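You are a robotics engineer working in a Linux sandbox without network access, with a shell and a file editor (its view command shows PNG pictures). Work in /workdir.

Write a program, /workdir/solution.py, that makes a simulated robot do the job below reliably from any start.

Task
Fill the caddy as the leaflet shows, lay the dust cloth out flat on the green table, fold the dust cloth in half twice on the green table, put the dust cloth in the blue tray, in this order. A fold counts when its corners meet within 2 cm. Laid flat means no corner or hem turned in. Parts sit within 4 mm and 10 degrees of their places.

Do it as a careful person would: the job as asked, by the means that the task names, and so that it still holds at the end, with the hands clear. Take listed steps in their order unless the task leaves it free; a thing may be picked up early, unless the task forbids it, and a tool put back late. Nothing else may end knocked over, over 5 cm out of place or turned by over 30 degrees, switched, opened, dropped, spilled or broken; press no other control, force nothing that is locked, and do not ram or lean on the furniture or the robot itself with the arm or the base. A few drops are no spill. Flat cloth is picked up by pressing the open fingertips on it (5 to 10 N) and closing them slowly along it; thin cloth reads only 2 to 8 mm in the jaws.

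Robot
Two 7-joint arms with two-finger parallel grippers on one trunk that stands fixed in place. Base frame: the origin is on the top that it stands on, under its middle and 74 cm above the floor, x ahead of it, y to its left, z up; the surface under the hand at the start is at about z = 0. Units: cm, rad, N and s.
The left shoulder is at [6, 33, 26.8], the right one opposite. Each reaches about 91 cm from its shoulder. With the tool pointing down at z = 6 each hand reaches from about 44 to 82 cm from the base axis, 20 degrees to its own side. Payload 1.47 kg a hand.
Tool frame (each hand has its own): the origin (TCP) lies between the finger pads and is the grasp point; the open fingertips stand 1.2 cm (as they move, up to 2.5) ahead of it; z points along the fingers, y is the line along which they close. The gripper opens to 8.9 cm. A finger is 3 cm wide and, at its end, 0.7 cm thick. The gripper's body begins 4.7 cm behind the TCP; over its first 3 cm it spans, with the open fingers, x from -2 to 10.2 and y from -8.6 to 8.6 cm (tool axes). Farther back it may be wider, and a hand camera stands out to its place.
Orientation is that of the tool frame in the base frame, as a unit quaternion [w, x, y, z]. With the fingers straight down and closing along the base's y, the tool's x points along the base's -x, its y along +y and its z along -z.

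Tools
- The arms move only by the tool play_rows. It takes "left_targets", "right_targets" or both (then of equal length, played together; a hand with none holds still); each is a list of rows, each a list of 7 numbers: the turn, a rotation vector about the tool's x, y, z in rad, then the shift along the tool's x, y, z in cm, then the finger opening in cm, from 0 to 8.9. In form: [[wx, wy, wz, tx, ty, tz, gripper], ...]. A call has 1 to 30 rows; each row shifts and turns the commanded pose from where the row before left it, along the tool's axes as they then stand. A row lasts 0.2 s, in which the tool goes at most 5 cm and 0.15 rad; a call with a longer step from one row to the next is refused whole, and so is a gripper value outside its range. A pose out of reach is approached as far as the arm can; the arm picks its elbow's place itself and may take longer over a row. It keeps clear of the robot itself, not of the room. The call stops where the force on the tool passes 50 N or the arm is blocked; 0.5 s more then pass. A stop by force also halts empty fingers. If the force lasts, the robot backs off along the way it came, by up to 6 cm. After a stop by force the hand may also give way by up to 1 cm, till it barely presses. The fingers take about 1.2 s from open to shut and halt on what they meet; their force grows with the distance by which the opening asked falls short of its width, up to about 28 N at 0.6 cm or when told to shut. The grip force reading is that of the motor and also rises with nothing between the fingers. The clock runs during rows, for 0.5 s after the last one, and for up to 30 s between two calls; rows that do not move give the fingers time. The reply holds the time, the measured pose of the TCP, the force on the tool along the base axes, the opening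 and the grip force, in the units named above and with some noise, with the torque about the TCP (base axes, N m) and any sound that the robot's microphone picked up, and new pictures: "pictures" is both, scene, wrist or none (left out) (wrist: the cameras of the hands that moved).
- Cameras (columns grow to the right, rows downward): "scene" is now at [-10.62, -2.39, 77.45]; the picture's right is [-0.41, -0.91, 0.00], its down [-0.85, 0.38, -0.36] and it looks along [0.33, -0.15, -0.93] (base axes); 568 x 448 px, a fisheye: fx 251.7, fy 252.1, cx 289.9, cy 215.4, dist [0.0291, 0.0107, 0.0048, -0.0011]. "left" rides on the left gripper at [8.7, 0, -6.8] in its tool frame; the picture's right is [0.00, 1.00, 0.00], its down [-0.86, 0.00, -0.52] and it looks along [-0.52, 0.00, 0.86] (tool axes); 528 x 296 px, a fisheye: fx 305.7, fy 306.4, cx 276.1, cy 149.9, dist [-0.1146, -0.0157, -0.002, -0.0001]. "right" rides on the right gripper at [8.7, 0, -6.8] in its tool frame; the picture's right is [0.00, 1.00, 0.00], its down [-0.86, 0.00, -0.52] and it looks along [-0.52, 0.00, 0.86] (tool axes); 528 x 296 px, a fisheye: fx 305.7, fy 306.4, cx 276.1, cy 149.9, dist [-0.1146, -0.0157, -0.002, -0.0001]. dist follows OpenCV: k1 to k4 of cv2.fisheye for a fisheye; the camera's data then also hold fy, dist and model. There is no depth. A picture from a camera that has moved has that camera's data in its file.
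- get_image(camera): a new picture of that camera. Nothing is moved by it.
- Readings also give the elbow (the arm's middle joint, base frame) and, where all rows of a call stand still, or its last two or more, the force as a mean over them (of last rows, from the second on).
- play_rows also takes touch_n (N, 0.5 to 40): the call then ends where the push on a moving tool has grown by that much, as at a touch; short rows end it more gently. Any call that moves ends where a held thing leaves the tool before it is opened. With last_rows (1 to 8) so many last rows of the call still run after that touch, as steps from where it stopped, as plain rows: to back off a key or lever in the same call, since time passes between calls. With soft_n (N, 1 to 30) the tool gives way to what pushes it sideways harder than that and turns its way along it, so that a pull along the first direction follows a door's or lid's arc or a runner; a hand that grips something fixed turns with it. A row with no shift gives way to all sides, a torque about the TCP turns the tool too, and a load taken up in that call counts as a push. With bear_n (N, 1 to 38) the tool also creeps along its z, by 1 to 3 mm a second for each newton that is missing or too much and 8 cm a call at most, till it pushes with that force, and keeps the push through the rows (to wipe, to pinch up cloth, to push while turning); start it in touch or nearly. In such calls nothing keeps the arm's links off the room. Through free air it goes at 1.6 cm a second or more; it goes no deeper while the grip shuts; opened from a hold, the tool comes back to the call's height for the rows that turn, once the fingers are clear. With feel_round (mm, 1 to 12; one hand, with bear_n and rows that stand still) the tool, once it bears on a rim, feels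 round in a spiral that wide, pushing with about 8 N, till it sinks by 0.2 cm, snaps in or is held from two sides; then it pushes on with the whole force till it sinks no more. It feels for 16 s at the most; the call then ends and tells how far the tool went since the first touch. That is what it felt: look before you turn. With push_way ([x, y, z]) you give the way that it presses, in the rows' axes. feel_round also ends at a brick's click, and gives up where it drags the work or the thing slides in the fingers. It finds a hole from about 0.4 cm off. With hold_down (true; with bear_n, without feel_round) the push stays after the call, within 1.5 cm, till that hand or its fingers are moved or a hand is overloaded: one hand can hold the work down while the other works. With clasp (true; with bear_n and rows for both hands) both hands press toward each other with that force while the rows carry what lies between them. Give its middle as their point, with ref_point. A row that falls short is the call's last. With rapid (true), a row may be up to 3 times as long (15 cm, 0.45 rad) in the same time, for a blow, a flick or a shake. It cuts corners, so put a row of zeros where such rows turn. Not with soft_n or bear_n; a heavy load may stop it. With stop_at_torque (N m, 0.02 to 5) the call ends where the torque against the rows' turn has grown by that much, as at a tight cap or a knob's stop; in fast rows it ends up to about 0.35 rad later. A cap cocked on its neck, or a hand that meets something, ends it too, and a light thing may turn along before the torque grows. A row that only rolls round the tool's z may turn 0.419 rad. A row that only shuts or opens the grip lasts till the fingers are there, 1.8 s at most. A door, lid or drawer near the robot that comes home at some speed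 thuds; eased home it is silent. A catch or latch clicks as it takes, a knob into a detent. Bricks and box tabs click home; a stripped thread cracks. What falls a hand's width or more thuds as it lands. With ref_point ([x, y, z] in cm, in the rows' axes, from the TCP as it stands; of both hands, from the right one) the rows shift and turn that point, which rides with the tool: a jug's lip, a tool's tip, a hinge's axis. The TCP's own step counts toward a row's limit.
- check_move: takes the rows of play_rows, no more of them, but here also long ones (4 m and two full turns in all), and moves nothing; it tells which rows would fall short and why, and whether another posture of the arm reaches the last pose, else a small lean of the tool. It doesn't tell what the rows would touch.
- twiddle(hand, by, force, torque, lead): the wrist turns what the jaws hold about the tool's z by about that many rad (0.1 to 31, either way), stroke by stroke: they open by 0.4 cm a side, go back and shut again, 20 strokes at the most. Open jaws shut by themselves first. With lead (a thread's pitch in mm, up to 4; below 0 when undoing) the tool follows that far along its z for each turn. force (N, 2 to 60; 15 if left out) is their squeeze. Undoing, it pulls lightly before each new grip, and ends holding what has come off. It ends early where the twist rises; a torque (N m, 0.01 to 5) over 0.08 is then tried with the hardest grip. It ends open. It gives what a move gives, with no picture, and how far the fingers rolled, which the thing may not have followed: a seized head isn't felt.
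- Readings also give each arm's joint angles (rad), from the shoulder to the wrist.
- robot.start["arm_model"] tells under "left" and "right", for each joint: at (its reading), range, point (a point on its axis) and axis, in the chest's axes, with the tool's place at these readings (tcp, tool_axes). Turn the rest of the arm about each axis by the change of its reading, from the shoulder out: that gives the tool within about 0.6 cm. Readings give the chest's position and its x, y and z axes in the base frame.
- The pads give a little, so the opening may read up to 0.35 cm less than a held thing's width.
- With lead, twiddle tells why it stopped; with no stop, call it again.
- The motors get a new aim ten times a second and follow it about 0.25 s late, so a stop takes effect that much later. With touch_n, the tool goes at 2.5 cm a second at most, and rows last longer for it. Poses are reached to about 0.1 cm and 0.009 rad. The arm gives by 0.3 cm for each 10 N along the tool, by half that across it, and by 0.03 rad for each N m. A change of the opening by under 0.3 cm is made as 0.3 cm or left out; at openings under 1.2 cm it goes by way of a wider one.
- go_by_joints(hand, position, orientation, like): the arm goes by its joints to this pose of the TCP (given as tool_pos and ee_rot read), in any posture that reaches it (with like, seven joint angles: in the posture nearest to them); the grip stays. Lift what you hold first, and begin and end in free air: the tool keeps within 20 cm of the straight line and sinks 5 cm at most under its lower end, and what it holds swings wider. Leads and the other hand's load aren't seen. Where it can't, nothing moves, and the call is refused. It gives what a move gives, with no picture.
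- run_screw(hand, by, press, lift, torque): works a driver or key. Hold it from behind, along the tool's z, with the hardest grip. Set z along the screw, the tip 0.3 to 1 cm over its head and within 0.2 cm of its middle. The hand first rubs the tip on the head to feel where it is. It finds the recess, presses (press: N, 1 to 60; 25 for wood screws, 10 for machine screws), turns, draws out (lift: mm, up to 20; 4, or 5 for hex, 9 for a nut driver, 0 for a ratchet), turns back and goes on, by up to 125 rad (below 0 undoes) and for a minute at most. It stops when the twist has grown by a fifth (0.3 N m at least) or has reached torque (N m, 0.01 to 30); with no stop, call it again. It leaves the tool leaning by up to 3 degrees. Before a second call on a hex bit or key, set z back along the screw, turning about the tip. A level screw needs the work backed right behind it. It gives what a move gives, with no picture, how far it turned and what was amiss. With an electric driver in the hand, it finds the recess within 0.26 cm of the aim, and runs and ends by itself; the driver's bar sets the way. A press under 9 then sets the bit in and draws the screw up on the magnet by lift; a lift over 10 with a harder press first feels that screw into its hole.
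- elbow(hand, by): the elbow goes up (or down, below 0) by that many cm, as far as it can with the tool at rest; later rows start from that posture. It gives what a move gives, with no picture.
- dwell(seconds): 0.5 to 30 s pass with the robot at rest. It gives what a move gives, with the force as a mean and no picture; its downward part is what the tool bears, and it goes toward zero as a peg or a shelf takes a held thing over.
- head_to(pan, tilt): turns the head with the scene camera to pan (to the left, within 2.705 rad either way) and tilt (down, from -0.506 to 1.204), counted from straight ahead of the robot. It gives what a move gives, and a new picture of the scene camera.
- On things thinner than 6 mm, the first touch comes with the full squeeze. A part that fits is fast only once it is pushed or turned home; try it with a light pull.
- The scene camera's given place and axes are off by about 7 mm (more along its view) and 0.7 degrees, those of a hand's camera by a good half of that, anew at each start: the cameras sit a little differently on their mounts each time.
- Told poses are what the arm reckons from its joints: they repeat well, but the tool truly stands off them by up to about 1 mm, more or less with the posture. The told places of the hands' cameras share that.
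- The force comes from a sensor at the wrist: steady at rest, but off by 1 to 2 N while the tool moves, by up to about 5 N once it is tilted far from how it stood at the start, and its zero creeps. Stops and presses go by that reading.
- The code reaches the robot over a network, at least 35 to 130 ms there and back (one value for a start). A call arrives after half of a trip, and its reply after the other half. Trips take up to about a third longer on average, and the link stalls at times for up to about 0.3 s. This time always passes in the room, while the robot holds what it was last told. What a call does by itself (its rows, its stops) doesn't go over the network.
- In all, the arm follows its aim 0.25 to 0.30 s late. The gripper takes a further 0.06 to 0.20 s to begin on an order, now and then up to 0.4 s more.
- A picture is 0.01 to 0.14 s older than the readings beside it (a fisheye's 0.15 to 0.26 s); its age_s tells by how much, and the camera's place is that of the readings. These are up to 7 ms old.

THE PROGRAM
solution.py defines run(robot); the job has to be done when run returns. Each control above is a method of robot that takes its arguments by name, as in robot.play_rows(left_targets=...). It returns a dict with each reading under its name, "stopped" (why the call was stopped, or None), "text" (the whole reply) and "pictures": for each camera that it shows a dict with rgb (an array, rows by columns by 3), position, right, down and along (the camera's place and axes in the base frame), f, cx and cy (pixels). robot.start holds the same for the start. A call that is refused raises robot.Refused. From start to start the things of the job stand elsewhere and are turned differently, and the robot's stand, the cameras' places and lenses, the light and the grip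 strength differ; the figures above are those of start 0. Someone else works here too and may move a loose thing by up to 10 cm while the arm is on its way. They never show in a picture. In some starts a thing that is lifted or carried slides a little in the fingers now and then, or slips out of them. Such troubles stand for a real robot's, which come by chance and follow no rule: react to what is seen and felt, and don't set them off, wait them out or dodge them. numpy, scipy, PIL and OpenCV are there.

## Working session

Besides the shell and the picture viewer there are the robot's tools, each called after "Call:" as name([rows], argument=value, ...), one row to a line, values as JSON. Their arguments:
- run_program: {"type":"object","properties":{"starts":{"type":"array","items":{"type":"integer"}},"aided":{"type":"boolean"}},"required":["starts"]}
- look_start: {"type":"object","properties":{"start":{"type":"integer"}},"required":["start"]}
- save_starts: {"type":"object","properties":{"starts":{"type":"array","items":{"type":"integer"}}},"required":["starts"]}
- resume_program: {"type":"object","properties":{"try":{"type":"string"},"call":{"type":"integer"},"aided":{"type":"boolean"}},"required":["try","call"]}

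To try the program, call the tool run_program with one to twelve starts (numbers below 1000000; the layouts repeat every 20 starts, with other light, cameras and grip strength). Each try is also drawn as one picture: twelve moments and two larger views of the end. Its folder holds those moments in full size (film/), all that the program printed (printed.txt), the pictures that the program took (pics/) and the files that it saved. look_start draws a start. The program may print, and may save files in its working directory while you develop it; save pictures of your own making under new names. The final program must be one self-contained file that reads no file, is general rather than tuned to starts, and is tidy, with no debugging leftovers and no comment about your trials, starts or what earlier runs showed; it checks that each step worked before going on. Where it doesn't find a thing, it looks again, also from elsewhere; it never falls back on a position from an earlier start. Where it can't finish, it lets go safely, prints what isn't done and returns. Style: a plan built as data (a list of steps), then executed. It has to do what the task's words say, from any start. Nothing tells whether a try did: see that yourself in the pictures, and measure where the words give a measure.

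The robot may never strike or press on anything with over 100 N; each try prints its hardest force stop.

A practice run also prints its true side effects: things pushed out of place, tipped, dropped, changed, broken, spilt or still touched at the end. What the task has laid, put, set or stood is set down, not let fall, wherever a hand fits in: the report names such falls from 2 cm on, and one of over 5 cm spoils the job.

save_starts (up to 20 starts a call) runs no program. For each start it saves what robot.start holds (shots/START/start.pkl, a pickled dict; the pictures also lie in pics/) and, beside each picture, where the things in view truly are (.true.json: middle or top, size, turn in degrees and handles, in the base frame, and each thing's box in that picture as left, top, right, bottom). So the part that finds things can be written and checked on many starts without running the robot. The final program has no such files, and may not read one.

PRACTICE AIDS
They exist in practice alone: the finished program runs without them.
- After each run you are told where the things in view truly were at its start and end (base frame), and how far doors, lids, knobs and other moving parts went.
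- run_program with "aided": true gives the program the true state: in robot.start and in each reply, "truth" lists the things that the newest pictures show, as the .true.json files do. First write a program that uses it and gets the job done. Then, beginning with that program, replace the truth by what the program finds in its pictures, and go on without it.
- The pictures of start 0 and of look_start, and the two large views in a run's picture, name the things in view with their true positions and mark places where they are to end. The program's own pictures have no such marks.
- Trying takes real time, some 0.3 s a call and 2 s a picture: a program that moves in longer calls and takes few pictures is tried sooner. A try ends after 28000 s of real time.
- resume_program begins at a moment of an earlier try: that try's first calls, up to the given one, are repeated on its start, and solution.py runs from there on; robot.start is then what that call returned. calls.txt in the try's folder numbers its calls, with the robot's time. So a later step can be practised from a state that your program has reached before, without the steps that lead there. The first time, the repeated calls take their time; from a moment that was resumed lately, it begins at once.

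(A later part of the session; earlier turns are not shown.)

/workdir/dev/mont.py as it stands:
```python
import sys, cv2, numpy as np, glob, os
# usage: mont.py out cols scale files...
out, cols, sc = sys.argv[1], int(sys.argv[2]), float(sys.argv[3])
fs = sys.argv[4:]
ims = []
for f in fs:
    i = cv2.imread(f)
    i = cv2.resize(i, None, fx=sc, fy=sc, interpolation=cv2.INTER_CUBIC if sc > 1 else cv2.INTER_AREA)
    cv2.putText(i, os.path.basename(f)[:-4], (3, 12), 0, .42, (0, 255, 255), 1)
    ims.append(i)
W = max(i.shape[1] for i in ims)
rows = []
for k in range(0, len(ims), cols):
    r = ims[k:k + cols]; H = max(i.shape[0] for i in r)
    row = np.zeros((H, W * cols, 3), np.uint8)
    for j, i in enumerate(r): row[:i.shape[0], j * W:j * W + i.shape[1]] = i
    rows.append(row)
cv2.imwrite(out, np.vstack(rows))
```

Call:
run_program(starts=[0,1,2,3,4,5,6,7,8,9,10,11])

```text
start 0: the program ran to its end; ended at 73 s after 49 calls; force stops 0; side effects: none; picture: runs/014_start0/film.png
truly, at the start (base frame, cm): touch-up caddy middle [26.6, -72.2, 2.7], turned 82.0 degrees; green paint sample middle [40.1, -74.8, 3.0], turned 171.0 degrees; blue paint sample middle [47.4, -73.0, 3.0], turned 150.0 degrees; yellow paint sample middle [26.9, -48.6, 3.0], turned 2.0 degrees; small tape roll middle [51.1, -54.1, 1.2], turned -79.0 degrees; round sash brush middle [46.0, -63.0, 6.9], turned 90.0 degrees; dust cloth middle [33.0, -25.5, 2.4], its own corners [[36.5, -13.3, 0.4], [27.0, -15.6, 1.7], [22.8, -23.0, 0.1], [36.8, -32.9, 0.1]], 22% lying open; green table top [24.0, -30.0, 0.0], turned 90.0 degrees; blue tray top [26.5, 8.8, 0.4], turned 116.0 degrees; leaflet middle [7.3, -74.4, 13.3], turned 89.0 degrees; blue tray middle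 [26.5, 8.8, 1.8], turned 116.0 degrees
truly, at the end (base frame, cm): touch-up caddy middle [26.6, -72.1, 2.7], turned 81.0 degrees; green paint sample middle [39.7, -74.5, 3.0], turned -177.0 degrees; blue paint sample middle [23.9, -71.6, 3.6], turned 90.0 degrees; yellow paint sample middle [24.7, -65.5, 3.6], turned -21.0 degrees; small tape roll middle [51.1, -54.1, 1.2], turned -79.0 degrees; round sash brush middle [46.0, -63.0, 6.9], turned 90.0 degrees; dust cloth middle [33.0, -25.5, 2.4], its own corners [[36.5, -13.3, 0.4], [27.0, -15.6, 1.7], [22.8, -23.0, 0.1], [36.8, -32.9, 0.1]], 22% lying open; green table top [24.0, -30.0, 0.0], turned 90.0 degrees; blue tray top [26.5, 8.8, 0.4], turned 116.0 degrees; leaflet middle [7.3, -74.4, 13.3], turned 89.0 degrees; blue tray middle [26.5, 8.8, 1.8], turned 116.0 degrees
TROUBLE stopped in row 4 (right hand): the held thing left the tool; the commanded pose is now the measured one

start 1: the program crashed; ended at 203 s after 115 calls; force stops 0; side effects: none; picture: runs/014_start1/film.png
truly, at the start (base frame, cm): touch-up caddy middle [33.1, -88.0, 2.7], turned 171.0 degrees; green paint sample middle [25.6, -62.1, 3.0], turned -79.0 degrees; blue paint sample middle [43.2, -71.7, 3.0], turned -43.0 degrees; yellow paint sample middle [39.5, -44.3, 3.0], turned 11.0 degrees; small tape roll middle [29.7, -75.7, 1.2], turned 169.0 degrees; round sash brush middle [46.0, -63.0, 6.9], turned 90.0 degrees; dust cloth middle [31.5, -35.2, 2.2], its own corners [[32.9, -22.0, 1.4], [24.6, -28.2, 0.1], [23.1, -34.3, 0.1], [38.1, -42.5, 1.0]], 23% lying open; green table top [24.0, -30.0, 0.0], turned 90.0 degrees; blue tray top [26.1, 8.9, 0.4], turned 77.0 degrees; leaflet middle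 [7.5, -67.5, 13.3], turned 85.0 degrees; blue tray middle [26.1, 8.9, 1.8], turned 77.0 degrees
truly, at the end (base frame, cm): touch-up caddy middle [33.1, -88.0, 2.7], turned 171.0 degrees; green paint sample middle [38.7, -91.7, 3.6], turned -90.0 degrees; blue paint sample middle [32.6, -90.6, 3.6], turned -14.0 degrees; yellow paint sample middle [26.4, -89.8, 3.6], turned 11.0 degrees; small tape roll middle [39.0, -85.4, 3.8], turned 150.0 degrees; round sash brush middle [31.2, -84.3, 3.5], turned -17.0 degrees; dust cloth middle [31.5, -35.3, 2.2], its own corners [[32.9, -22.0, 1.4], [24.6, -28.2, 0.1], [23.1, -34.3, 0.1], [38.2, -42.8, 0.2]], 23% lying open; green table top [24.0, -30.0, 0.0], turned 90.0 degrees; blue tray top [26.1, 8.9, 0.4], turned 77.0 degrees; blue tray middle [26.1, 8.9, 1.8], turned 77.0 degrees; leaflet middle [7.5, -67.5, 13.3], turned 85.0 degrees
Traceback (most recent call last):
  File "solution.py", line 827, in run
    for name in PARTS: caddy.stow(name)
                       ~~~~~~~~~~^^^^^^
  File "solution.py", line 786, in stow
    if self.is_seated(name):
       ~~~~~~~~~~~~~~^^^^^^
  File "solution.py", line 818, in wrapped
    r = f(*a, **k); log('   =', name, *[x for x in a if isinstance(x, str)], str(r)[:300].replace('array', '').replace('\n', '')); return r
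  File "solution.py", line 769, in is_seated
    arms.go({RIGHT: pose(self.seat(name)[:2] - unit(here[3]) * back, z, here[3], here[4:])}, rest=1)
                         ~~~~~~~~~^^^^^^
  File "solution.py", line 566, in seat
    return pose(to_base(self.where, (*part.seat, 0)), part.seat_z)
                ~~~~~~~^^^^^^^^^^^^^^^^^^^^^^^^^^^^^
  File "solution.py", line 75, in to_base
    return np.asarray(points, float) @ frame(p).T + p[:3]
                                       ~~~~~^^^
  File "solution.py", line 53, in frame
    return rotation([p[5], -p[4], 0]) @ rotation([0, 0, p[3]])
                     ~^^^
TypeError: 'NoneType' object is not subscriptable

start 2: the program ran to its end; ended at 53 s after 34 calls; force stops 0; side effects: none; picture: runs/014_start2/film.png
truly, at the start (base frame, cm): touch-up caddy middle [24.6, -72.6, 2.7], turned 81.0 degrees; green paint sample middle [48.9, -56.8, 3.0], turned -151.0 degrees; blue paint sample middle [36.8, -76.6, 3.0], turned 170.0 degrees; yellow paint sample middle [47.7, -81.2, 3.0], turned 69.0 degrees; small tape roll middle [30.8, -92.2, 1.2], turned -123.0 degrees; round sash brush middle [46.0, -63.0, 6.9], turned 90.0 degrees; dust cloth middle [30.4, -30.3, 2.3], its own corners [[42.2, -20.5, 1.0], [29.6, -17.8, 0.1], [23.8, -23.6, 0.3], [30.2, -38.3, 0.1]], 24% lying open; green table top [24.0, -30.0, 0.0], turned 90.0 degrees; blue tray top [30.3, 8.7, 0.4], turned 86.0 degrees; leaflet middle [5.1, -79.0, 13.3], turned 90.0 degrees; blue tray middle [30.3, 8.7, 1.8], turned 86.0 degrees
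truly, at the end (base frame, cm): touch-up caddy middle [24.6, -72.6, 2.7], turned 81.0 degrees; green paint sample middle [48.9, -56.8, 3.0], turned -151.0 degrees; blue paint sample middle [36.7, -76.5, 3.0], turned 160.0 degrees; yellow paint sample middle [22.9, -65.9, 3.6], turned 69.0 degrees; small tape roll middle [30.8, -92.2, 1.2], turned -123.0 degrees; round sash brush middle [46.0, -63.0, 6.9], turned 90.0 degrees; dust cloth middle [30.4, -30.3, 2.3], its own corners [[42.2, -20.5, 1.0], [29.6, -17.8, 0.1], [23.8, -23.6, 0.3], [30.2, -38.3, 0.1]], 24% lying open; green table top [24.0, -30.0, 0.0], turned 90.0 degrees; blue tray top [30.3, 8.7, 0.4], turned 86.0 degrees; leaflet middle [5.1, -79.0, 13.3], turned 90.0 degrees; blue tray middle [30.3, 8.7, 1.8], turned 86.0 degrees
TROUBLE stopped in row 1 (right hand): the held thing left the tool; the commanded pose is now the measured one

start 3: the program ran to its end; ended at 141 s after 91 calls; force stops 0; side effects: none; picture: runs/014_start3/film.png
truly, at the start (base frame, cm): touch-up caddy middle [24.1, -62.4, 2.7], turned 83.0 degrees; green paint sample middle [42.5, -78.0, 3.0], turned 52.0 degrees; blue paint sample middle [43.0, -42.0, 3.0], turned -106.0 degrees; yellow paint sample middle [36.9, -57.7, 3.0], turned -135.0 degrees; small tape roll middle [47.8, -59.2, 1.2], turned -169.0 degrees; round sash brush middle [46.0, -53.0, 6.9], turned 90.0 degrees; dust cloth middle [29.3, -24.2, 2.4], its own corners [[40.2, -14.4, 0.5], [27.5, -13.0, 0.1], [23.5, -18.0, 0.1], [27.0, -32.5, 0.5]], 22% lying open; green table top [24.0, -20.0, 0.0], turned 90.0 degrees; blue tray top [23.3, 9.7, 0.4], turned 94.0 degrees; leaflet middle [5.2, -69.0, 13.3], turned 90.0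 degrees; blue tray middle [23.3, 9.7, 1.8], turned 94.0 degrees
truly, at the end (base frame, cm): touch-up caddy middle [24.1, -62.4, 2.7], turned 83.0 degrees; green paint sample middle [20.5, -68.2, 3.6], turned 42.0 degrees; blue paint sample middle [21.3, -61.9, 3.6], turned -166.0 degrees; yellow paint sample middle [22.1, -55.8, 3.6], turned -135.0 degrees; small tape roll middle [26.7, -68.2, 3.8], turned -98.0 degrees; round sash brush middle [28.2, -56.8, 6.9], turned 92.0 degrees; dust cloth middle [29.3, -24.2, 2.4], its own corners [[40.2, -14.4, 0.5], [27.5, -13.0, 0.1], [23.5, -18.0, 0.1], [27.0, -32.5, 0.5]], 22% lying open; green table top [24.0, -20.0, 0.0], turned 90.0 degrees; blue tray top [23.3, 9.7, 0.4], turned 94.0 degrees; leaflet middle [5.2, -69.0, 13.3], turned 90.0 degrees; blue tray middle [23.3, 9.7, 1.8], turned 94.0 degrees
ok

start 4: the program ran to its end; ended at 159 s after 92 calls; force stops 0; side effects: none; picture: runs/014_start4/film.png
truly, at the start (base frame, cm): touch-up caddy middle [34.8, -80.1, 2.7], turned 93.0 degrees; green paint sample middle [49.0, -44.6, 3.0], turned 170.0 degrees; blue paint sample middle [53.4, -63.7, 3.0], turned -153.0 degrees; yellow paint sample middle [33.2, -64.0, 3.0], turned 54.0 degrees; small tape roll middle [48.5, -78.6, 1.2], turned 94.0 degrees; round sash brush middle [46.0, -63.0, 6.9], turned 90.0 degrees; dust cloth middle [29.4, -34.5, 2.2], its own corners [[42.1, -25.4, 0.4], [29.1, -21.7, 0.1], [24.7, -26.8, 0.1], [29.5, -45.3, 0.3]], 24% lying open; green table top [24.0, -30.0, 0.0], turned 90.0 degrees; blue tray top [27.1, 10.3, 0.4], turned 77.0 degrees; leaflet middle [13.8, -77.4, 13.3], turned 95.0 degrees; blue tray middle [27.1, 10.3, 1.8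], turned 77.0 degrees
truly, at the end (base frame, cm): touch-up caddy middle [34.6, -80.3, 2.7], turned 94.0 degrees; green paint sample middle [32.1, -86.6, 3.6], turned 161.0 degrees; blue paint sample middle [31.8, -80.4, 3.6], turned 159.0 degrees; yellow paint sample middle [31.5, -74.2, 3.6], turned 46.0 degrees; small tape roll middle [38.1, -85.6, 3.8], turned 144.0 degrees; round sash brush middle [37.4, -74.0, 6.9], turned 107.0 degrees; dust cloth middle [29.4, -34.5, 2.2], its own corners [[42.1, -25.4, 0.4], [29.1, -21.7, 0.1], [24.7, -26.8, 0.1], [29.5, -45.3, 0.3]], 24% lying open; green table top [24.0, -30.0, 0.0], turned 90.0 degrees; blue tray top [27.1, 10.3, 0.4], turned 77.0 degrees; leaflet middle [13.8, -77.4, 13.3], turned 95.0 degrees; blue tray middle [27.1, 10.3, 1.8], turned 77.0 degrees
ok

start 5: the program ran to its end; ended at 142 s after 91 calls; force stops 0; side effects: none; picture: runs/014_start5/film.png
truly, at the start (base frame, cm): touch-up caddy middle [31.4, -50.1, 2.7], turned 111.0 degrees; green paint sample middle [46.1, -45.1, 3.0], turned -11.0 degrees; blue paint sample middle [41.0, -66.9, 3.0], turned 17.0 degrees; yellow paint sample middle [49.2, -62.8, 3.0], turned 113.0 degrees; small tape roll middle [27.9, -74.7, 1.2], turned -68.0 degrees; round sash brush middle [46.0, -53.0, 6.9], turned 90.0 degrees; dust cloth middle [30.7, -23.2, 1.9], its own corners [[40.0, -11.8, 0.5], [27.7, -12.0, 0.1], [23.4, -21.3, 2.8], [28.5, -30.3, 0.2]], 31% lying open; green table top [24.0, -20.0, 0.0], turned 90.0 degrees; blue tray top [32.2, 22.9, 0.4], turned 76.0 degrees; leaflet middle [8.6, -62.7, 13.3], turned 94.0 degrees; blue tray middle [32.2, 22.9, 1.8], turned 76.0 degrees
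truly, at the end (base frame, cm): touch-up caddy middle [31.4, -50.1, 2.7], turned 111.0 degrees; green paint sample middle [30.9, -56.8, 3.6], turned -21.0 degrees; blue paint sample middle [28.8, -51.0, 3.6], turned 7.0 degrees; yellow paint sample middle [26.6, -45.2, 3.6], turned 113.0 degrees; small tape roll middle [36.5, -54.1, 3.8], turned -167.0 degrees; round sash brush middle [32.3, -43.1, 6.9], turned 94.0 degrees; dust cloth middle [30.7, -23.2, 1.9], its own corners [[40.0, -11.8, 0.5], [27.7, -12.0, 0.1], [23.4, -21.3, 2.8], [28.5, -30.3, 0.2]], 31% lying open; green table top [24.0, -20.0, 0.0], turned 90.0 degrees; blue tray top [32.2, 22.9, 0.4], turned 76.0 degrees; leaflet middle [8.6, -62.7, 13.3], turned 94.0 degrees; blue tray middle [32.2, 22.9, 1.8], turned 76.0 degrees
ok

start 6: the program ran to its end; ended at 133 s after 92 calls; force stops 0; side effects: none; picture: runs/014_start6/film.png
truly, at the start (base frame, cm): touch-up caddy middle [21.1, -56.6, 2.7], turned 92.0 degrees; green paint sample middle [29.3, -76.5, 3.0], turned -38.0 degrees; blue paint sample middle [34.4, -64.3, 3.0], turned -23.0 degrees; yellow paint sample middle [38.5, -75.0, 3.0], turned 95.0 degrees; small tape roll middle [34.3, -44.5, 1.2], turned -70.0 degrees; round sash brush middle [41.0, -58.0, 6.9], turned 90.0 degrees; dust cloth middle [29.9, -31.1, 2.2], its own corners [[35.0, -19.1, 0.1], [25.2, -20.7, 0.1], [21.4, -27.0, 0.1], [31.0, -39.5, 0.1]], 24% lying open; green table top [19.0, -25.0, 0.0], turned 90.0 degrees; blue tray top [26.4, 14.3, 0.4], turned 95.0 degrees; leaflet middle [1.3, -72.0, 13.3], turned 93.0 degrees; blue tray middle [26.4, 14.3, 1.8], turned 95.0 degrees
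truly, at the end (base frame, cm): touch-up caddy middle [21.1, -56.6, 2.7], turned 92.0 degrees; green paint sample middle [18.5, -62.9, 3.6], turned -48.0 degrees; blue paint sample middle [18.3, -56.7, 3.6], turned -74.0 degrees; yellow paint sample middle [18.0, -50.5, 3.6], turned 95.0 degrees; small tape roll middle [24.6, -62.0, 3.8], turned -35.0 degrees; round sash brush middle [24.2, -50.4, 6.9], turned 110.0 degrees; dust cloth middle [29.9, -31.2, 2.2], its own corners [[35.0, -19.1, 0.1], [25.2, -20.7, 0.1], [21.4, -27.0, 0.1], [31.0, -39.5, 0.1]], 24% lying open; green table top [19.0, -25.0, 0.0], turned 90.0 degrees; blue tray top [26.4, 14.3, 0.4], turned 95.0 degrees; leaflet middle [1.3, -72.0, 13.3], turned 93.0 degrees; blue tray middle [26.4, 14.3, 1.8], turned 95.0 degrees
ok

start 7: the program ran to its end; ended at 147 s after 91 calls; force stops 0; side effects: none; picture: runs/014_start7/film.png
truly, at the start (base frame, cm): touch-up caddy middle [23.6, -55.1, 2.7], turned -85.0 degrees; green paint sample middle [45.5, -75.7, 3.0], turned -117.0 degrees; blue paint sample middle [49.7, -67.2, 3.0], turned -161.0 degrees; yellow paint sample middle [21.6, -72.1, 3.0], turned -140.0 degrees; small tape roll middle [37.4, -50.9, 1.2], turned -93.0 degrees; round sash brush middle [46.0, -53.0, 6.9], turned 90.0 degrees; dust cloth middle [31.4, -26.9, 1.9], its own corners [[36.5, -14.3, 0.4], [27.3, -16.1, 2.0], [23.9, -26.4, 2.2], [31.9, -34.7, 0.1]], 28% lying open; green table top [24.0, -20.0, 0.0], turned 90.0 degrees; blue tray top [28.4, 8.6, 0.4], turned 87.0 degrees; leaflet middle [5.1, -69.0, 13.3], turned 90.0 degrees; blue tray middle [28.4, 8.6, 1.8], turned 87.0 degrees
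truly, at the end (base frame, cm): touch-up caddy middle [23.6, -55.1, 2.7], turned -85.0 degrees; green paint sample middle [25.8, -48.6, 3.6], turned -175.0 degrees; blue paint sample middle [26.4, -54.9, 3.6], turned 179.0 degrees; yellow paint sample middle [26.9, -61.0, 3.6], turned -139.0 degrees; small tape roll middle [19.8, -50.0, 3.8], turned -53.0 degrees; round sash brush middle [20.8, -61.6, 6.9], turned 110.0 degrees; dust cloth middle [31.4, -26.9, 1.9], its own corners [[36.5, -14.3, 0.4], [27.3, -16.1, 2.0], [23.9, -26.4, 2.2], [31.9, -34.7, 0.1]], 28% lying open; green table top [24.0, -20.0, 0.0], turned 90.0 degrees; blue tray top [28.4, 8.6, 0.4], turned 87.0 degrees; leaflet middle [5.1, -69.0, 13.3], turned 90.0 degrees; blue tray middle [28.4, 8.6, 1.8], turned 87.0 degrees
ok

start 8: the program ran to its end; ended at 56 s after 34 calls; force stops 0; side effects: none; picture: runs/014_start8/film.png
truly, at the start (base frame, cm): touch-up caddy middle [25.4, -58.4, 2.7], turned 88.0 degrees; green paint sample middle [37.6, -53.9, 3.0], turned -114.0 degrees; blue paint sample middle [41.9, -40.2, 3.0], turned -14.0 degrees; yellow paint sample middle [41.1, -65.1, 3.0], turned 56.0 degrees; small tape roll middle [44.0, -73.5, 1.2], turned -35.0 degrees; round sash brush middle [46.0, -53.0, 6.9], turned 90.0 degrees; dust cloth middle [33.2, -24.1, 2.2], its own corners [[37.9, -12.5, 1.2], [27.1, -14.7, 0.1], [22.3, -20.4, 0.1], [33.3, -31.2, 0.1]], 23% lying open; green table top [24.0, -20.0, 0.0], turned 90.0 degrees; blue tray top [33.6, 25.1, 0.4], turned 107.0 degrees; leaflet middle [6.4, -66.9, 13.3], turned 88.0 degrees
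truly, at the end (base frame, cm): touch-up caddy middle [25.4, -58.4, 2.7], turned 88.0 degrees; green paint sample middle [38.0, -54.2, 3.0], turned -116.0 degrees; blue paint sample middle [39.0, -46.8, 2.3], turned -96.0 degrees; yellow paint sample middle [22.7, -52.1, 3.6], turned 57.0 degrees; small tape roll middle [44.0, -73.5, 1.2], turned -35.0 degrees; round sash brush middle [46.0, -53.0, 6.9], turned 90.0 degrees; dust cloth middle [33.2, -24.1, 2.2], its own corners [[37.9, -12.5, 1.2], [27.1, -14.7, 0.1], [22.3, -20.4, 0.1], [33.3, -31.2, 0.1]], 23% lying open; green table top [24.0, -20.0, 0.0], turned 90.0 degrees; blue tray top [33.6, 25.1, 0.4], turned 107.0 degrees; leaflet middle [6.4, -66.9, 13.3], turned 88.0 degrees
TROUBLE stopped in row 7 (right hand): the held thing left the tool; the commanded pose is now the measured one

start 9: the program ran to its end; ended at 138 s after 91 calls; force stops 0; side effects: none; picture: runs/014_start9/film.png
truly, at the start (base frame, cm): touch-up caddy middle [24.0, -63.8, 2.7], turned 96.0 degrees; green paint sample middle [42.6, -38.0, 3.0], turned 178.0 degrees; blue paint sample middle [48.7, -63.2, 3.0], turned 91.0 degrees; yellow paint sample middle [50.3, -42.5, 3.0], turned 164.0 degrees; small tape roll middle [41.6, -66.5, 1.2], turned 4.0 degrees; round sash brush middle [46.0, -53.0, 6.9], turned 90.0 degrees; dust cloth middle [31.2, -20.7, 2.1], its own corners [[34.4, -8.9, 1.5], [25.4, -12.1, 0.1], [24.5, -16.8, 0.1], [34.1, -30.1, 1.3]], 23% lying open; green table top [24.0, -20.0, 0.0], turned 90.0 degrees; blue tray top [25.1, 10.3, 0.4], turned 105.0 degrees; blue tray middle [25.1, 10.3, 1.8], turned 105.0 degrees; leaflet middle [5.4, -69.1, 13.3], turned 91.0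 degrees
truly, at the end (base frame, cm): touch-up caddy middle [24.0, -63.8, 2.7], turned 96.0 degrees; green paint sample middle [21.9, -70.2, 3.6], turned 168.0 degrees; blue paint sample middle [21.3, -63.9, 3.6], turned 40.0 degrees; yellow paint sample middle [20.6, -57.9, 3.6], turned 162.0 degrees; small tape roll middle [27.9, -69.0, 3.8], turned 55.0 degrees; round sash brush middle [26.7, -57.2, 6.9], turned 114.0 degrees; dust cloth middle [31.2, -20.7, 2.1], its own corners [[34.4, -8.9, 1.5], [25.4, -12.1, 0.1], [24.5, -16.8, 0.1], [34.1, -30.1, 1.3]], 23% lying open; green table top [24.0, -20.0, 0.0], turned 90.0 degrees; blue tray top [25.1, 10.3, 0.4], turned 105.0 degrees; leaflet middle [5.4, -69.1, 13.3], turned 91.0 degrees; blue tray middle [25.1, 10.3, 1.8], turned 105.0 degrees
ok

start 10: the program crashed; ended at 173 s after 114 calls; force stops 0; side effects: none; picture: runs/014_start10/film.png
truly, at the start (base frame, cm): touch-up caddy middle [27.3, -48.0, 2.7], turned 96.0 degrees; green paint sample middle [39.0, -49.1, 3.0], turned -105.0 degrees; blue paint sample middle [46.3, -72.8, 3.0], turned -58.0 degrees; yellow paint sample middle [33.4, -64.4, 3.0], turned 87.0 degrees; small tape roll middle [43.7, -61.7, 1.2], turned 149.0 degrees; round sash brush middle [46.0, -53.0, 6.9], turned 90.0 degrees; dust cloth middle [34.5, -18.2, 2.1], its own corners [[37.0, -5.5, 0.9], [27.9, -11.2, 0.1], [26.8, -15.7, 0.3], [40.7, -27.5, 0.1]], 26% lying open; green table top [24.0, -20.0, 0.0], turned 90.0 degrees; blue tray top [26.6, 12.0, 0.4], turned 88.0 degrees; leaflet middle [5.1, -69.0, 13.3], turned 90.0 degrees; blue tray middle [26.6, 12.0, 1.8], turned 88.0 degrees
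truly, at the end (base frame, cm): touch-up caddy middle [27.3, -48.0, 2.7], turned 96.0 degrees; green paint sample middle [25.3, -54.5, 3.6], turned -146.0 degrees; blue paint sample middle [24.6, -48.3, 3.6], turned -68.0 degrees; yellow paint sample middle [23.8, -42.1, 3.6], turned 78.0 degrees; small tape roll middle [31.2, -53.1, 3.8], turned -112.0 degrees; round sash brush middle [36.0, -38.5, 2.3], turned -11.0 degrees; dust cloth middle [34.5, -18.2, 2.1], its own corners [[37.0, -5.5, 0.9], [27.9, -11.2, 0.1], [26.8, -15.7, 0.3], [40.7, -27.5, 0.1]], 26% lying open; green table top [24.0, -20.0, 0.0], turned 90.0 degrees; blue tray top [26.6, 12.0, 0.4], turned 88.0 degrees; blue tray middle [26.6, 12.0, 1.8], turned 88.0 degrees; leaflet middle [5.1, -69.0, 13.3], turned 90.0 degrees
Traceback (most recent call last):
  File "solution.py", line 827, in run
    for name in PARTS: caddy.stow(name)
                       ~~~~~~~~~~^^^^^^
  File "solution.py", line 786, in stow
    if self.is_seated(name):
       ~~~~~~~~~~~~~~^^^^^^
  File "solution.py", line 818, in wrapped
    r = f(*a, **k); log('   =', name, *[x for x in a if isinstance(x, str)], str(r)[:300].replace('array', '').replace('\n', '')); return r
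  File "solution.py", line 769, in is_seated
    arms.go({RIGHT: pose(self.seat(name)[:2] - unit(here[3]) * back, z, here[3], here[4:])}, rest=1)
                         ~~~~~~~~~^^^^^^
  File "solution.py", line 566, in seat
    return pose(to_base(self.where, (*part.seat, 0)), part.seat_z)
                ~~~~~~~^^^^^^^^^^^^^^^^^^^^^^^^^^^^^
  File "solution.py", line 75, in to_base
    return np.asarray(points, float) @ frame(p).T + p[:3]
                                       ~~~~~^^^
  File "solution.py", line 53, in frame
    return rotation([p[5], -p[4], 0]) @ rotation([0, 0, p[3]])
                     ~^^^
TypeError: 'NoneType' object is not subscriptable

start 11: the program ran to its end; ended at 151 s after 92 calls; force stops 0; side effects: none; picture: runs/014_start11/film.png
truly, at the start (base frame, cm): touch-up caddy middle [32.7, -79.0, 2.7], turned 96.0 degrees; green paint sample middle [32.0, -48.2, 3.0], turned 89.0 degrees; blue paint sample middle [38.8, -51.0, 3.0], turned 113.0 degrees; yellow paint sample middle [20.9, -47.5, 3.0], turned -148.0 degrees; small tape roll middle [47.7, -78.0, 1.2], turned -131.0 degrees; round sash brush middle [46.0, -63.0, 6.9], turned 90.0 degrees; dust cloth middle [29.6, -36.5, 2.4], its own corners [[35.4, -24.4, 0.5], [24.4, -26.8, 0.1], [24.1, -34.2, 1.6], [29.9, -45.3, 0.3]], 20% lying open; green table top [24.0, -30.0, 0.0], turned 90.0 degrees; blue tray top [29.9, -0.3, 0.4], turned 94.0 degrees; leaflet middle [9.0, -75.2, 13.3], turned 92.0 degrees; blue tray middle [29.9, -0.3, 1.8], turned 94.0 degrees
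truly, at the end (base frame, cm): touch-up caddy middle [32.7, -79.0, 2.7], turned 96.0 degrees; green paint sample middle [30.4, -85.4, 3.6], turned 79.0 degrees; blue paint sample middle [29.9, -79.2, 3.6], turned 73.0 degrees; yellow paint sample middle [29.3, -73.1, 3.6], turned -148.0 degrees; small tape roll middle [36.7, -84.2, 3.8], turned -89.0 degrees; round sash brush middle [35.4, -72.6, 6.9], turned 114.0 degrees; dust cloth middle [29.6, -36.6, 2.3], its own corners [[35.4, -24.4, 0.5], [24.4, -26.8, 0.1], [24.0, -34.2, 1.6], [29.5, -44.9, 0.1]], 21% lying open; green table top [24.0, -30.0, 0.0], turned 90.0 degrees; blue tray top [29.9, -0.3, 0.4], turned 94.0 degrees; leaflet middle [9.0, -75.2, 13.3], turned 92.0 degrees; blue tray middle [29.9, -0.3, 1.8], turned 94.0 degrees
ok
```

```bash
cd /workdir && for s in 0 2 8; do echo "== $s"; tail -n 5 runs/014_start$s/log.txt | cut -c1-210; done; for s in 1 10; do echo "== $s"; grep -A16 'pick brush' runs/014_start$s/log.txt | cut -c1-200|head -17; done; echo; grep -h 'see_in_hand' runs/014_start*/log.txt | awk '{print}' | tr -d '[]' | awk '{n=NF; if ($n=="None" || $(n-1)^2+$n^2>4) print}'; grep -c 'bears again\|felt' runs/014_start*/log.txt | tr '\n' ' '
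```

```text
== 0
46 stow>pick t67 r[40.1, -75.0, 10.0, 99.5, 0.1, -0.4] F[0.3, 0.1, -0.2] w6.07 
47 stow>pick t69 r[40.2, -74.8, 5.8, 99.1, -0.3, 0.2] F[0.2, 0.2, 0.0] w6.07 
48 stow>pick>fingers t71 r[40.2, -74.8, 5.8, 99.1, -0.3, 0.2] F[0.1, 0.1, 0.0] w4.52 
   = pick green pot [ 40.21 -74.88   0.     0.     0.     0.  ]
49 stow>place>bring_over_seat t73 r[40.2, -74.8, 12.4, 99.1, -0.2, 0.3] F[0.2, 0.0, -0.3] w1.65 l; the commanded pose is now the measured one
== 2
31 stow>pick t49 r[36.7, -76.6, 5.8, 125.4, 0.3, -0.4] F[0.0, 0.0, 0.2] w6.08 
32 stow>pick>fingers t51 r[36.7, -76.6, 5.8, 125.4, 0.3, -0.4] F[-0.1, 0.0, 0.4] w4.52 
   = pick blue pot [ 36.64 -76.55   0.     0.     0.     0.  ]
33 stow>place>bring_over_seat t52 r[36.7, -76.6, 10.6, 125.4, 0.4, -0.5] F[0.0, -0.6, 0.1] w4.29 
34 stow>place>bring_over_seat t53 r[36.1, -76.4, 10.6, 123.9, 0.4, -0.2] F[0.0, 0.0, 0.3] w1.79 l; the commanded pose is now the measured one
== 8
31 stow>pick t50 r[41.9, -40.1, 5.7, 137.8, 0.1, 0.3] F[0.0, -0.4, -0.3] w6.05 
32 stow>pick>fingers t52 r[41.9, -40.1, 5.8, 137.8, 0.1, 0.3] F[-0.0, -0.3, 0.4] w4.48 
   = pick blue pot [ 41.96 -40.07   0.     0.     0.     0.  ]
33 stow>place>bring_over_seat t54 r[41.9, -40.1, 14.5, 137.8, 0.1, 0.3] F[0.1, -0.3, -0.9] w4.48 
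34 stow>place>bring_over_seat t56 r[28.0, -53.2, 14.5, 116.6, 0.5, 0.1] F[0.0, 0.1, 0.2] w2.3 l; the commanded pose is now the measured one
== 1
   = pick brush [ 45.96 -63.17   0.6    0.     0.     0.  ]
88 stow>place>bring_over_seat t144 r[46.0, -63.2, 13.2, 83.4, -0.3, 0.5] F[0.5, 0.0, -0.5] w1.75 
89 stow>place>bring_over_seat t147 r[27.3, -83.8, 13.2, 93.1, -0.5, 0.1] F[0.3, 0.5, -0.4] w1.75 
90 stow>place>bring_over_seat>look PIC right
   = see_in_hand brush [ 27.37 -84.36   3.25   9.73   1.13  -3.79]
91 stow>place>let_in t148 r[27.6, -84.1, 13.0, 93.2, -1.4, 4.2] F[-0.1, 0.2, -0.2] w1.75 
92 stow>place>let_in t149 r[27.5, -84.0, 13.1, 93.2, -1.4, 3.7] F[0.2, 0.0, -0.1] w1.75 
93 stow>place>let_in t152 r[27.6, -84.0, 11.1, 93.2, -2.0, 4.1] F[0.1, -0.1, 0.5] w1.75  the row's line, as far along as the tool got
94 stow>place>let_in t170 r[27.8, -84.4, 10.7, 93.8, -1.3, 3.7] F[0.3, -0.6, 6.6] w1.68 
   = let_in brush True
95 stow>place>fingers t171 r[27.7, -84.4, 10.7, 93.8, -1.3, 3.8] F[0.2, 0.2, 0.4] w2.77 
96 stow>place>rise t173 r[27.6, -84.3, 16.7, 93.9, -1.8, 3.8] F[0.2, -0.1, -0.2] w2.77 
97 stow>is_seated>rise t174 r[27.5, -84.4, 17.9, 93.9, -1.8, 3.9] F[0.3, 0.1, -0.1] w2.77 
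98 stow>is_seated t175 r[27.7, -86.9, 18.0, 93.9, -1.8, 3.9] F[0.3, 0.1, -0.1] w2.77 
99 stow>is_seated>look PIC right
100 stow>is_seated>rise t176 r[27.7, -86.9, 18.1, 93.9, -1.8, 3.8] F[0.4, -0.0, -0.2] w2.77 
101 stow>is_seated t177 r[27.8, -89.8, 20.0, 93.9, -1.8, 3.9] F[0.2, 0.3, 0.1] w2.77 
== 10
   = pick brush [ 45.92 -53.1    0.6    0.     0.     0.  ]
88 stow>place>bring_over_seat t135 r[45.9, -53.0, 13.2, 153.1, -0.1, 0.1] F[0.0, 0.1, -0.1] w1.72 
89 stow>place>bring_over_seat t138 r[29.8, -41.6, 13.1, 173.1, -0.2, 0.5] F[0.1, 0.0, -0.2] w1.72 
90 stow>place>bring_over_seat>look PIC right
   = see_in_hand brush [ 29.96 -41.71   2.49  20.05   7.6    0.23]
91 stow>place>let_in t139 r[31.1, -41.6, 13.7, 173.1, -7.5, -0.1] F[0.0, -0.2, -0.1] w1.72 
92 stow>place>let_in t140 r[31.1, -41.6, 13.6, 173.1, -7.9, 0.0] F[0.0, -0.1, -0.1] w1.72 
93 stow>place>let_in t143 r[31.1, -41.6, 11.1, 173.1, -7.8, 0.6] F[0.0, 0.0, -0.2] w1.72 
   = let_in brush True
94 stow>place>fingers t144 r[31.1, -41.6, 11.1, 173.1, -7.8, 0.6] F[0.1, -0.1, -0.1] w2.79 
95 stow>place>rise t145 r[31.1, -41.6, 17.1, 173.1, -7.7, 0.6] F[0.1, 0.0, 0.2] w2.79 
96 stow>is_seated>rise t146 r[31.1, -41.6, 18.0, 173.1, -7.8, 0.6] F[0.1, 0.1, 0.1] w2.79 
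97 stow>is_seated t147 r[32.8, -42.0, 18.0, 173.1, -7.8, 0.6] F[-0.2, -0.1, 0.0] w2.79 
98 stow>is_seated>look PIC right
99 stow>is_seated>rise t148 r[32.8, -42.0, 18.0, 173.1, -7.8, 0.6] F[-0.2, 0.0, -0.1] w2.79 
100 stow>is_seated t149 r[35.8, -42.4, 20.1, 173.1, -7.8, 0.6] F[-0.1, -0.1, 0.4] w2.79 
101 stow>is_seated>look PIC right

   = see_in_hand brush  27.37 -84.36   3.25   9.73   1.13  -3.79
   = see_in_hand brush  29.96 -41.71   2.49  20.05   7.6    0.23
   = see_in_hand yellow pot  32.01 -74.19   3.08  -9.84   1.37  -3.01
runs/014_start0/log.txt:0 runs/014_start1/log.txt:0 runs/014_start10/log.txt:0 runs/014_start11/log.txt:1 runs/014_start2/log.txt:0 runs/014_start3/log.txt:0 runs/014_start4/log.txt:0 runs/014_start5/log.txt:0 runs/014_start6/log.txt:1 runs/014_start7/log.txt:0 runs/014_start8/log.txt:0 runs/014_start9/log.txt:0 
```

```bash
cd /workdir && grep -A8 'pick yellow' runs/014_start4/log.txt | cut -c1-170; for s in 6 11; do grep -B5 'bears again' runs/014_start$s/log.txt | cut -c1-170; done; p() { n=$(ls runs/014_start$1/pics/*right.png | tail -$2 | head -1); echo $n; }; ls runs/014_start1/pics/*right.png | tail -9 | tr '\n' ' '; python3 dev/mont.py my/a.png 3 1.0 $(p 1 9) $(p 1 8) $(p 1 7) $(p 10 8) $(p 10 7) $(p 10 6) $(ls runs/014_start4/pics/*right.png | sed -n '8,10p')
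```

```text
   = pick yellow pot [ 33.25 -63.94   0.     0.     0.     0.  ]
17 stow>place>bring_over_seat t30 r[33.2, -63.9, 10.5, 141.9, -0.1, 0.0] F[-0.3, 0.4, -1.1] w4.51 
18 stow>place>bring_over_seat t31 r[31.8, -74.0, 10.6, 132.1, -0.1, 0.0] F[-0.1, 0.4, -1.2] w4.56 
19 stow>place>bring_over_seat>look PIC right
   = see_in_hand yellow pot [ 32.01 -74.19   3.08  -9.84   1.37  -3.01]
20 stow>place>let_in t32 r[31.8, -74.0, 10.6, 132.2, -1.5, 2.9] F[-0.2, 0.4, -0.9] w4.56 
21 stow>place>let_in t33 r[31.7, -74.1, 10.6, 132.2, -1.3, 3.5] F[-0.3, 0.3, -0.8] w4.56 
22 stow>place>let_in t36 r[31.7, -74.1, 8.1, 131.7, -1.4, 3.0] F[-0.2, 0.3, -0.8] w4.56 
   = let_in yellow pot True
83 stow>place>bring_over_seat>look PIC right
   = see_in_hand brush [ 23.81 -50.37   4.42  19.81   0.63   0.85]
84 stow>place>let_in t122 r[24.5, -50.5, 11.8, 163.4, -0.5, -0.7] F[-0.1, -0.2, 0.0] w1.72 
85 stow>place>let_in t123 r[24.5, -50.5, 11.9, 163.4, -0.4, -0.6] F[0.0, -0.1, 0.2] w1.72 
86 stow>place>let_in t125 r[24.4, -50.4, 10.9, 163.4, -0.6, -0.6] F[-0.5, 0.4, 0.2] w1.72  the row's line, as far along as the tool got
87 stow>place>let_in t128 r[24.5, -50.6, 9.1, 163.6, -0.2, -0.3] F[-0.3, 0.8, 3.1] w1.72 s; the commanded pose is now the measured one stopped in row 2 (right hand): it s
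83 stow>place>bring_over_seat>look PIC right
   = see_in_hand brush [ 35.   -72.54   4.05  20.05   1.88   0.08]
84 stow>place>let_in t134 r[36.2, -72.7, 12.1, 173.0, -1.7, -0.1] F[-0.1, 0.1, 0.3] w1.73 
85 stow>place>let_in t135 r[36.3, -72.7, 12.1, 173.1, -1.6, -0.1] F[-0.1, 0.0, 0.2] w1.73 
86 stow>place>let_in t137 r[36.2, -72.6, 11.0, 173.1, -2.1, 0.1] F[0.2, 0.3, 0.9] w1.73  the row's line, as far along as the tool got
87 stow>place>let_in t146 r[36.0, -72.9, 8.9, 173.2, -1.7, 0.8] F[0.1, 0.8, 5.9] w1.73 s; the commanded pose is now the measured one stopped in row 2 (right hand): it san
runs/014_start1/pics/104_right.png runs/014_start1/pics/111_right.png runs/014_start1/pics/122_right.png runs/014_start1/pics/125_right.png runs/014_start1/pics/129_right.png runs/014_start1/pics/131_right.png runs/014_start1/pics/133_right.png runs/014_start1/pics/136_right.png runs/014_start1/pics/138_right.png 
```

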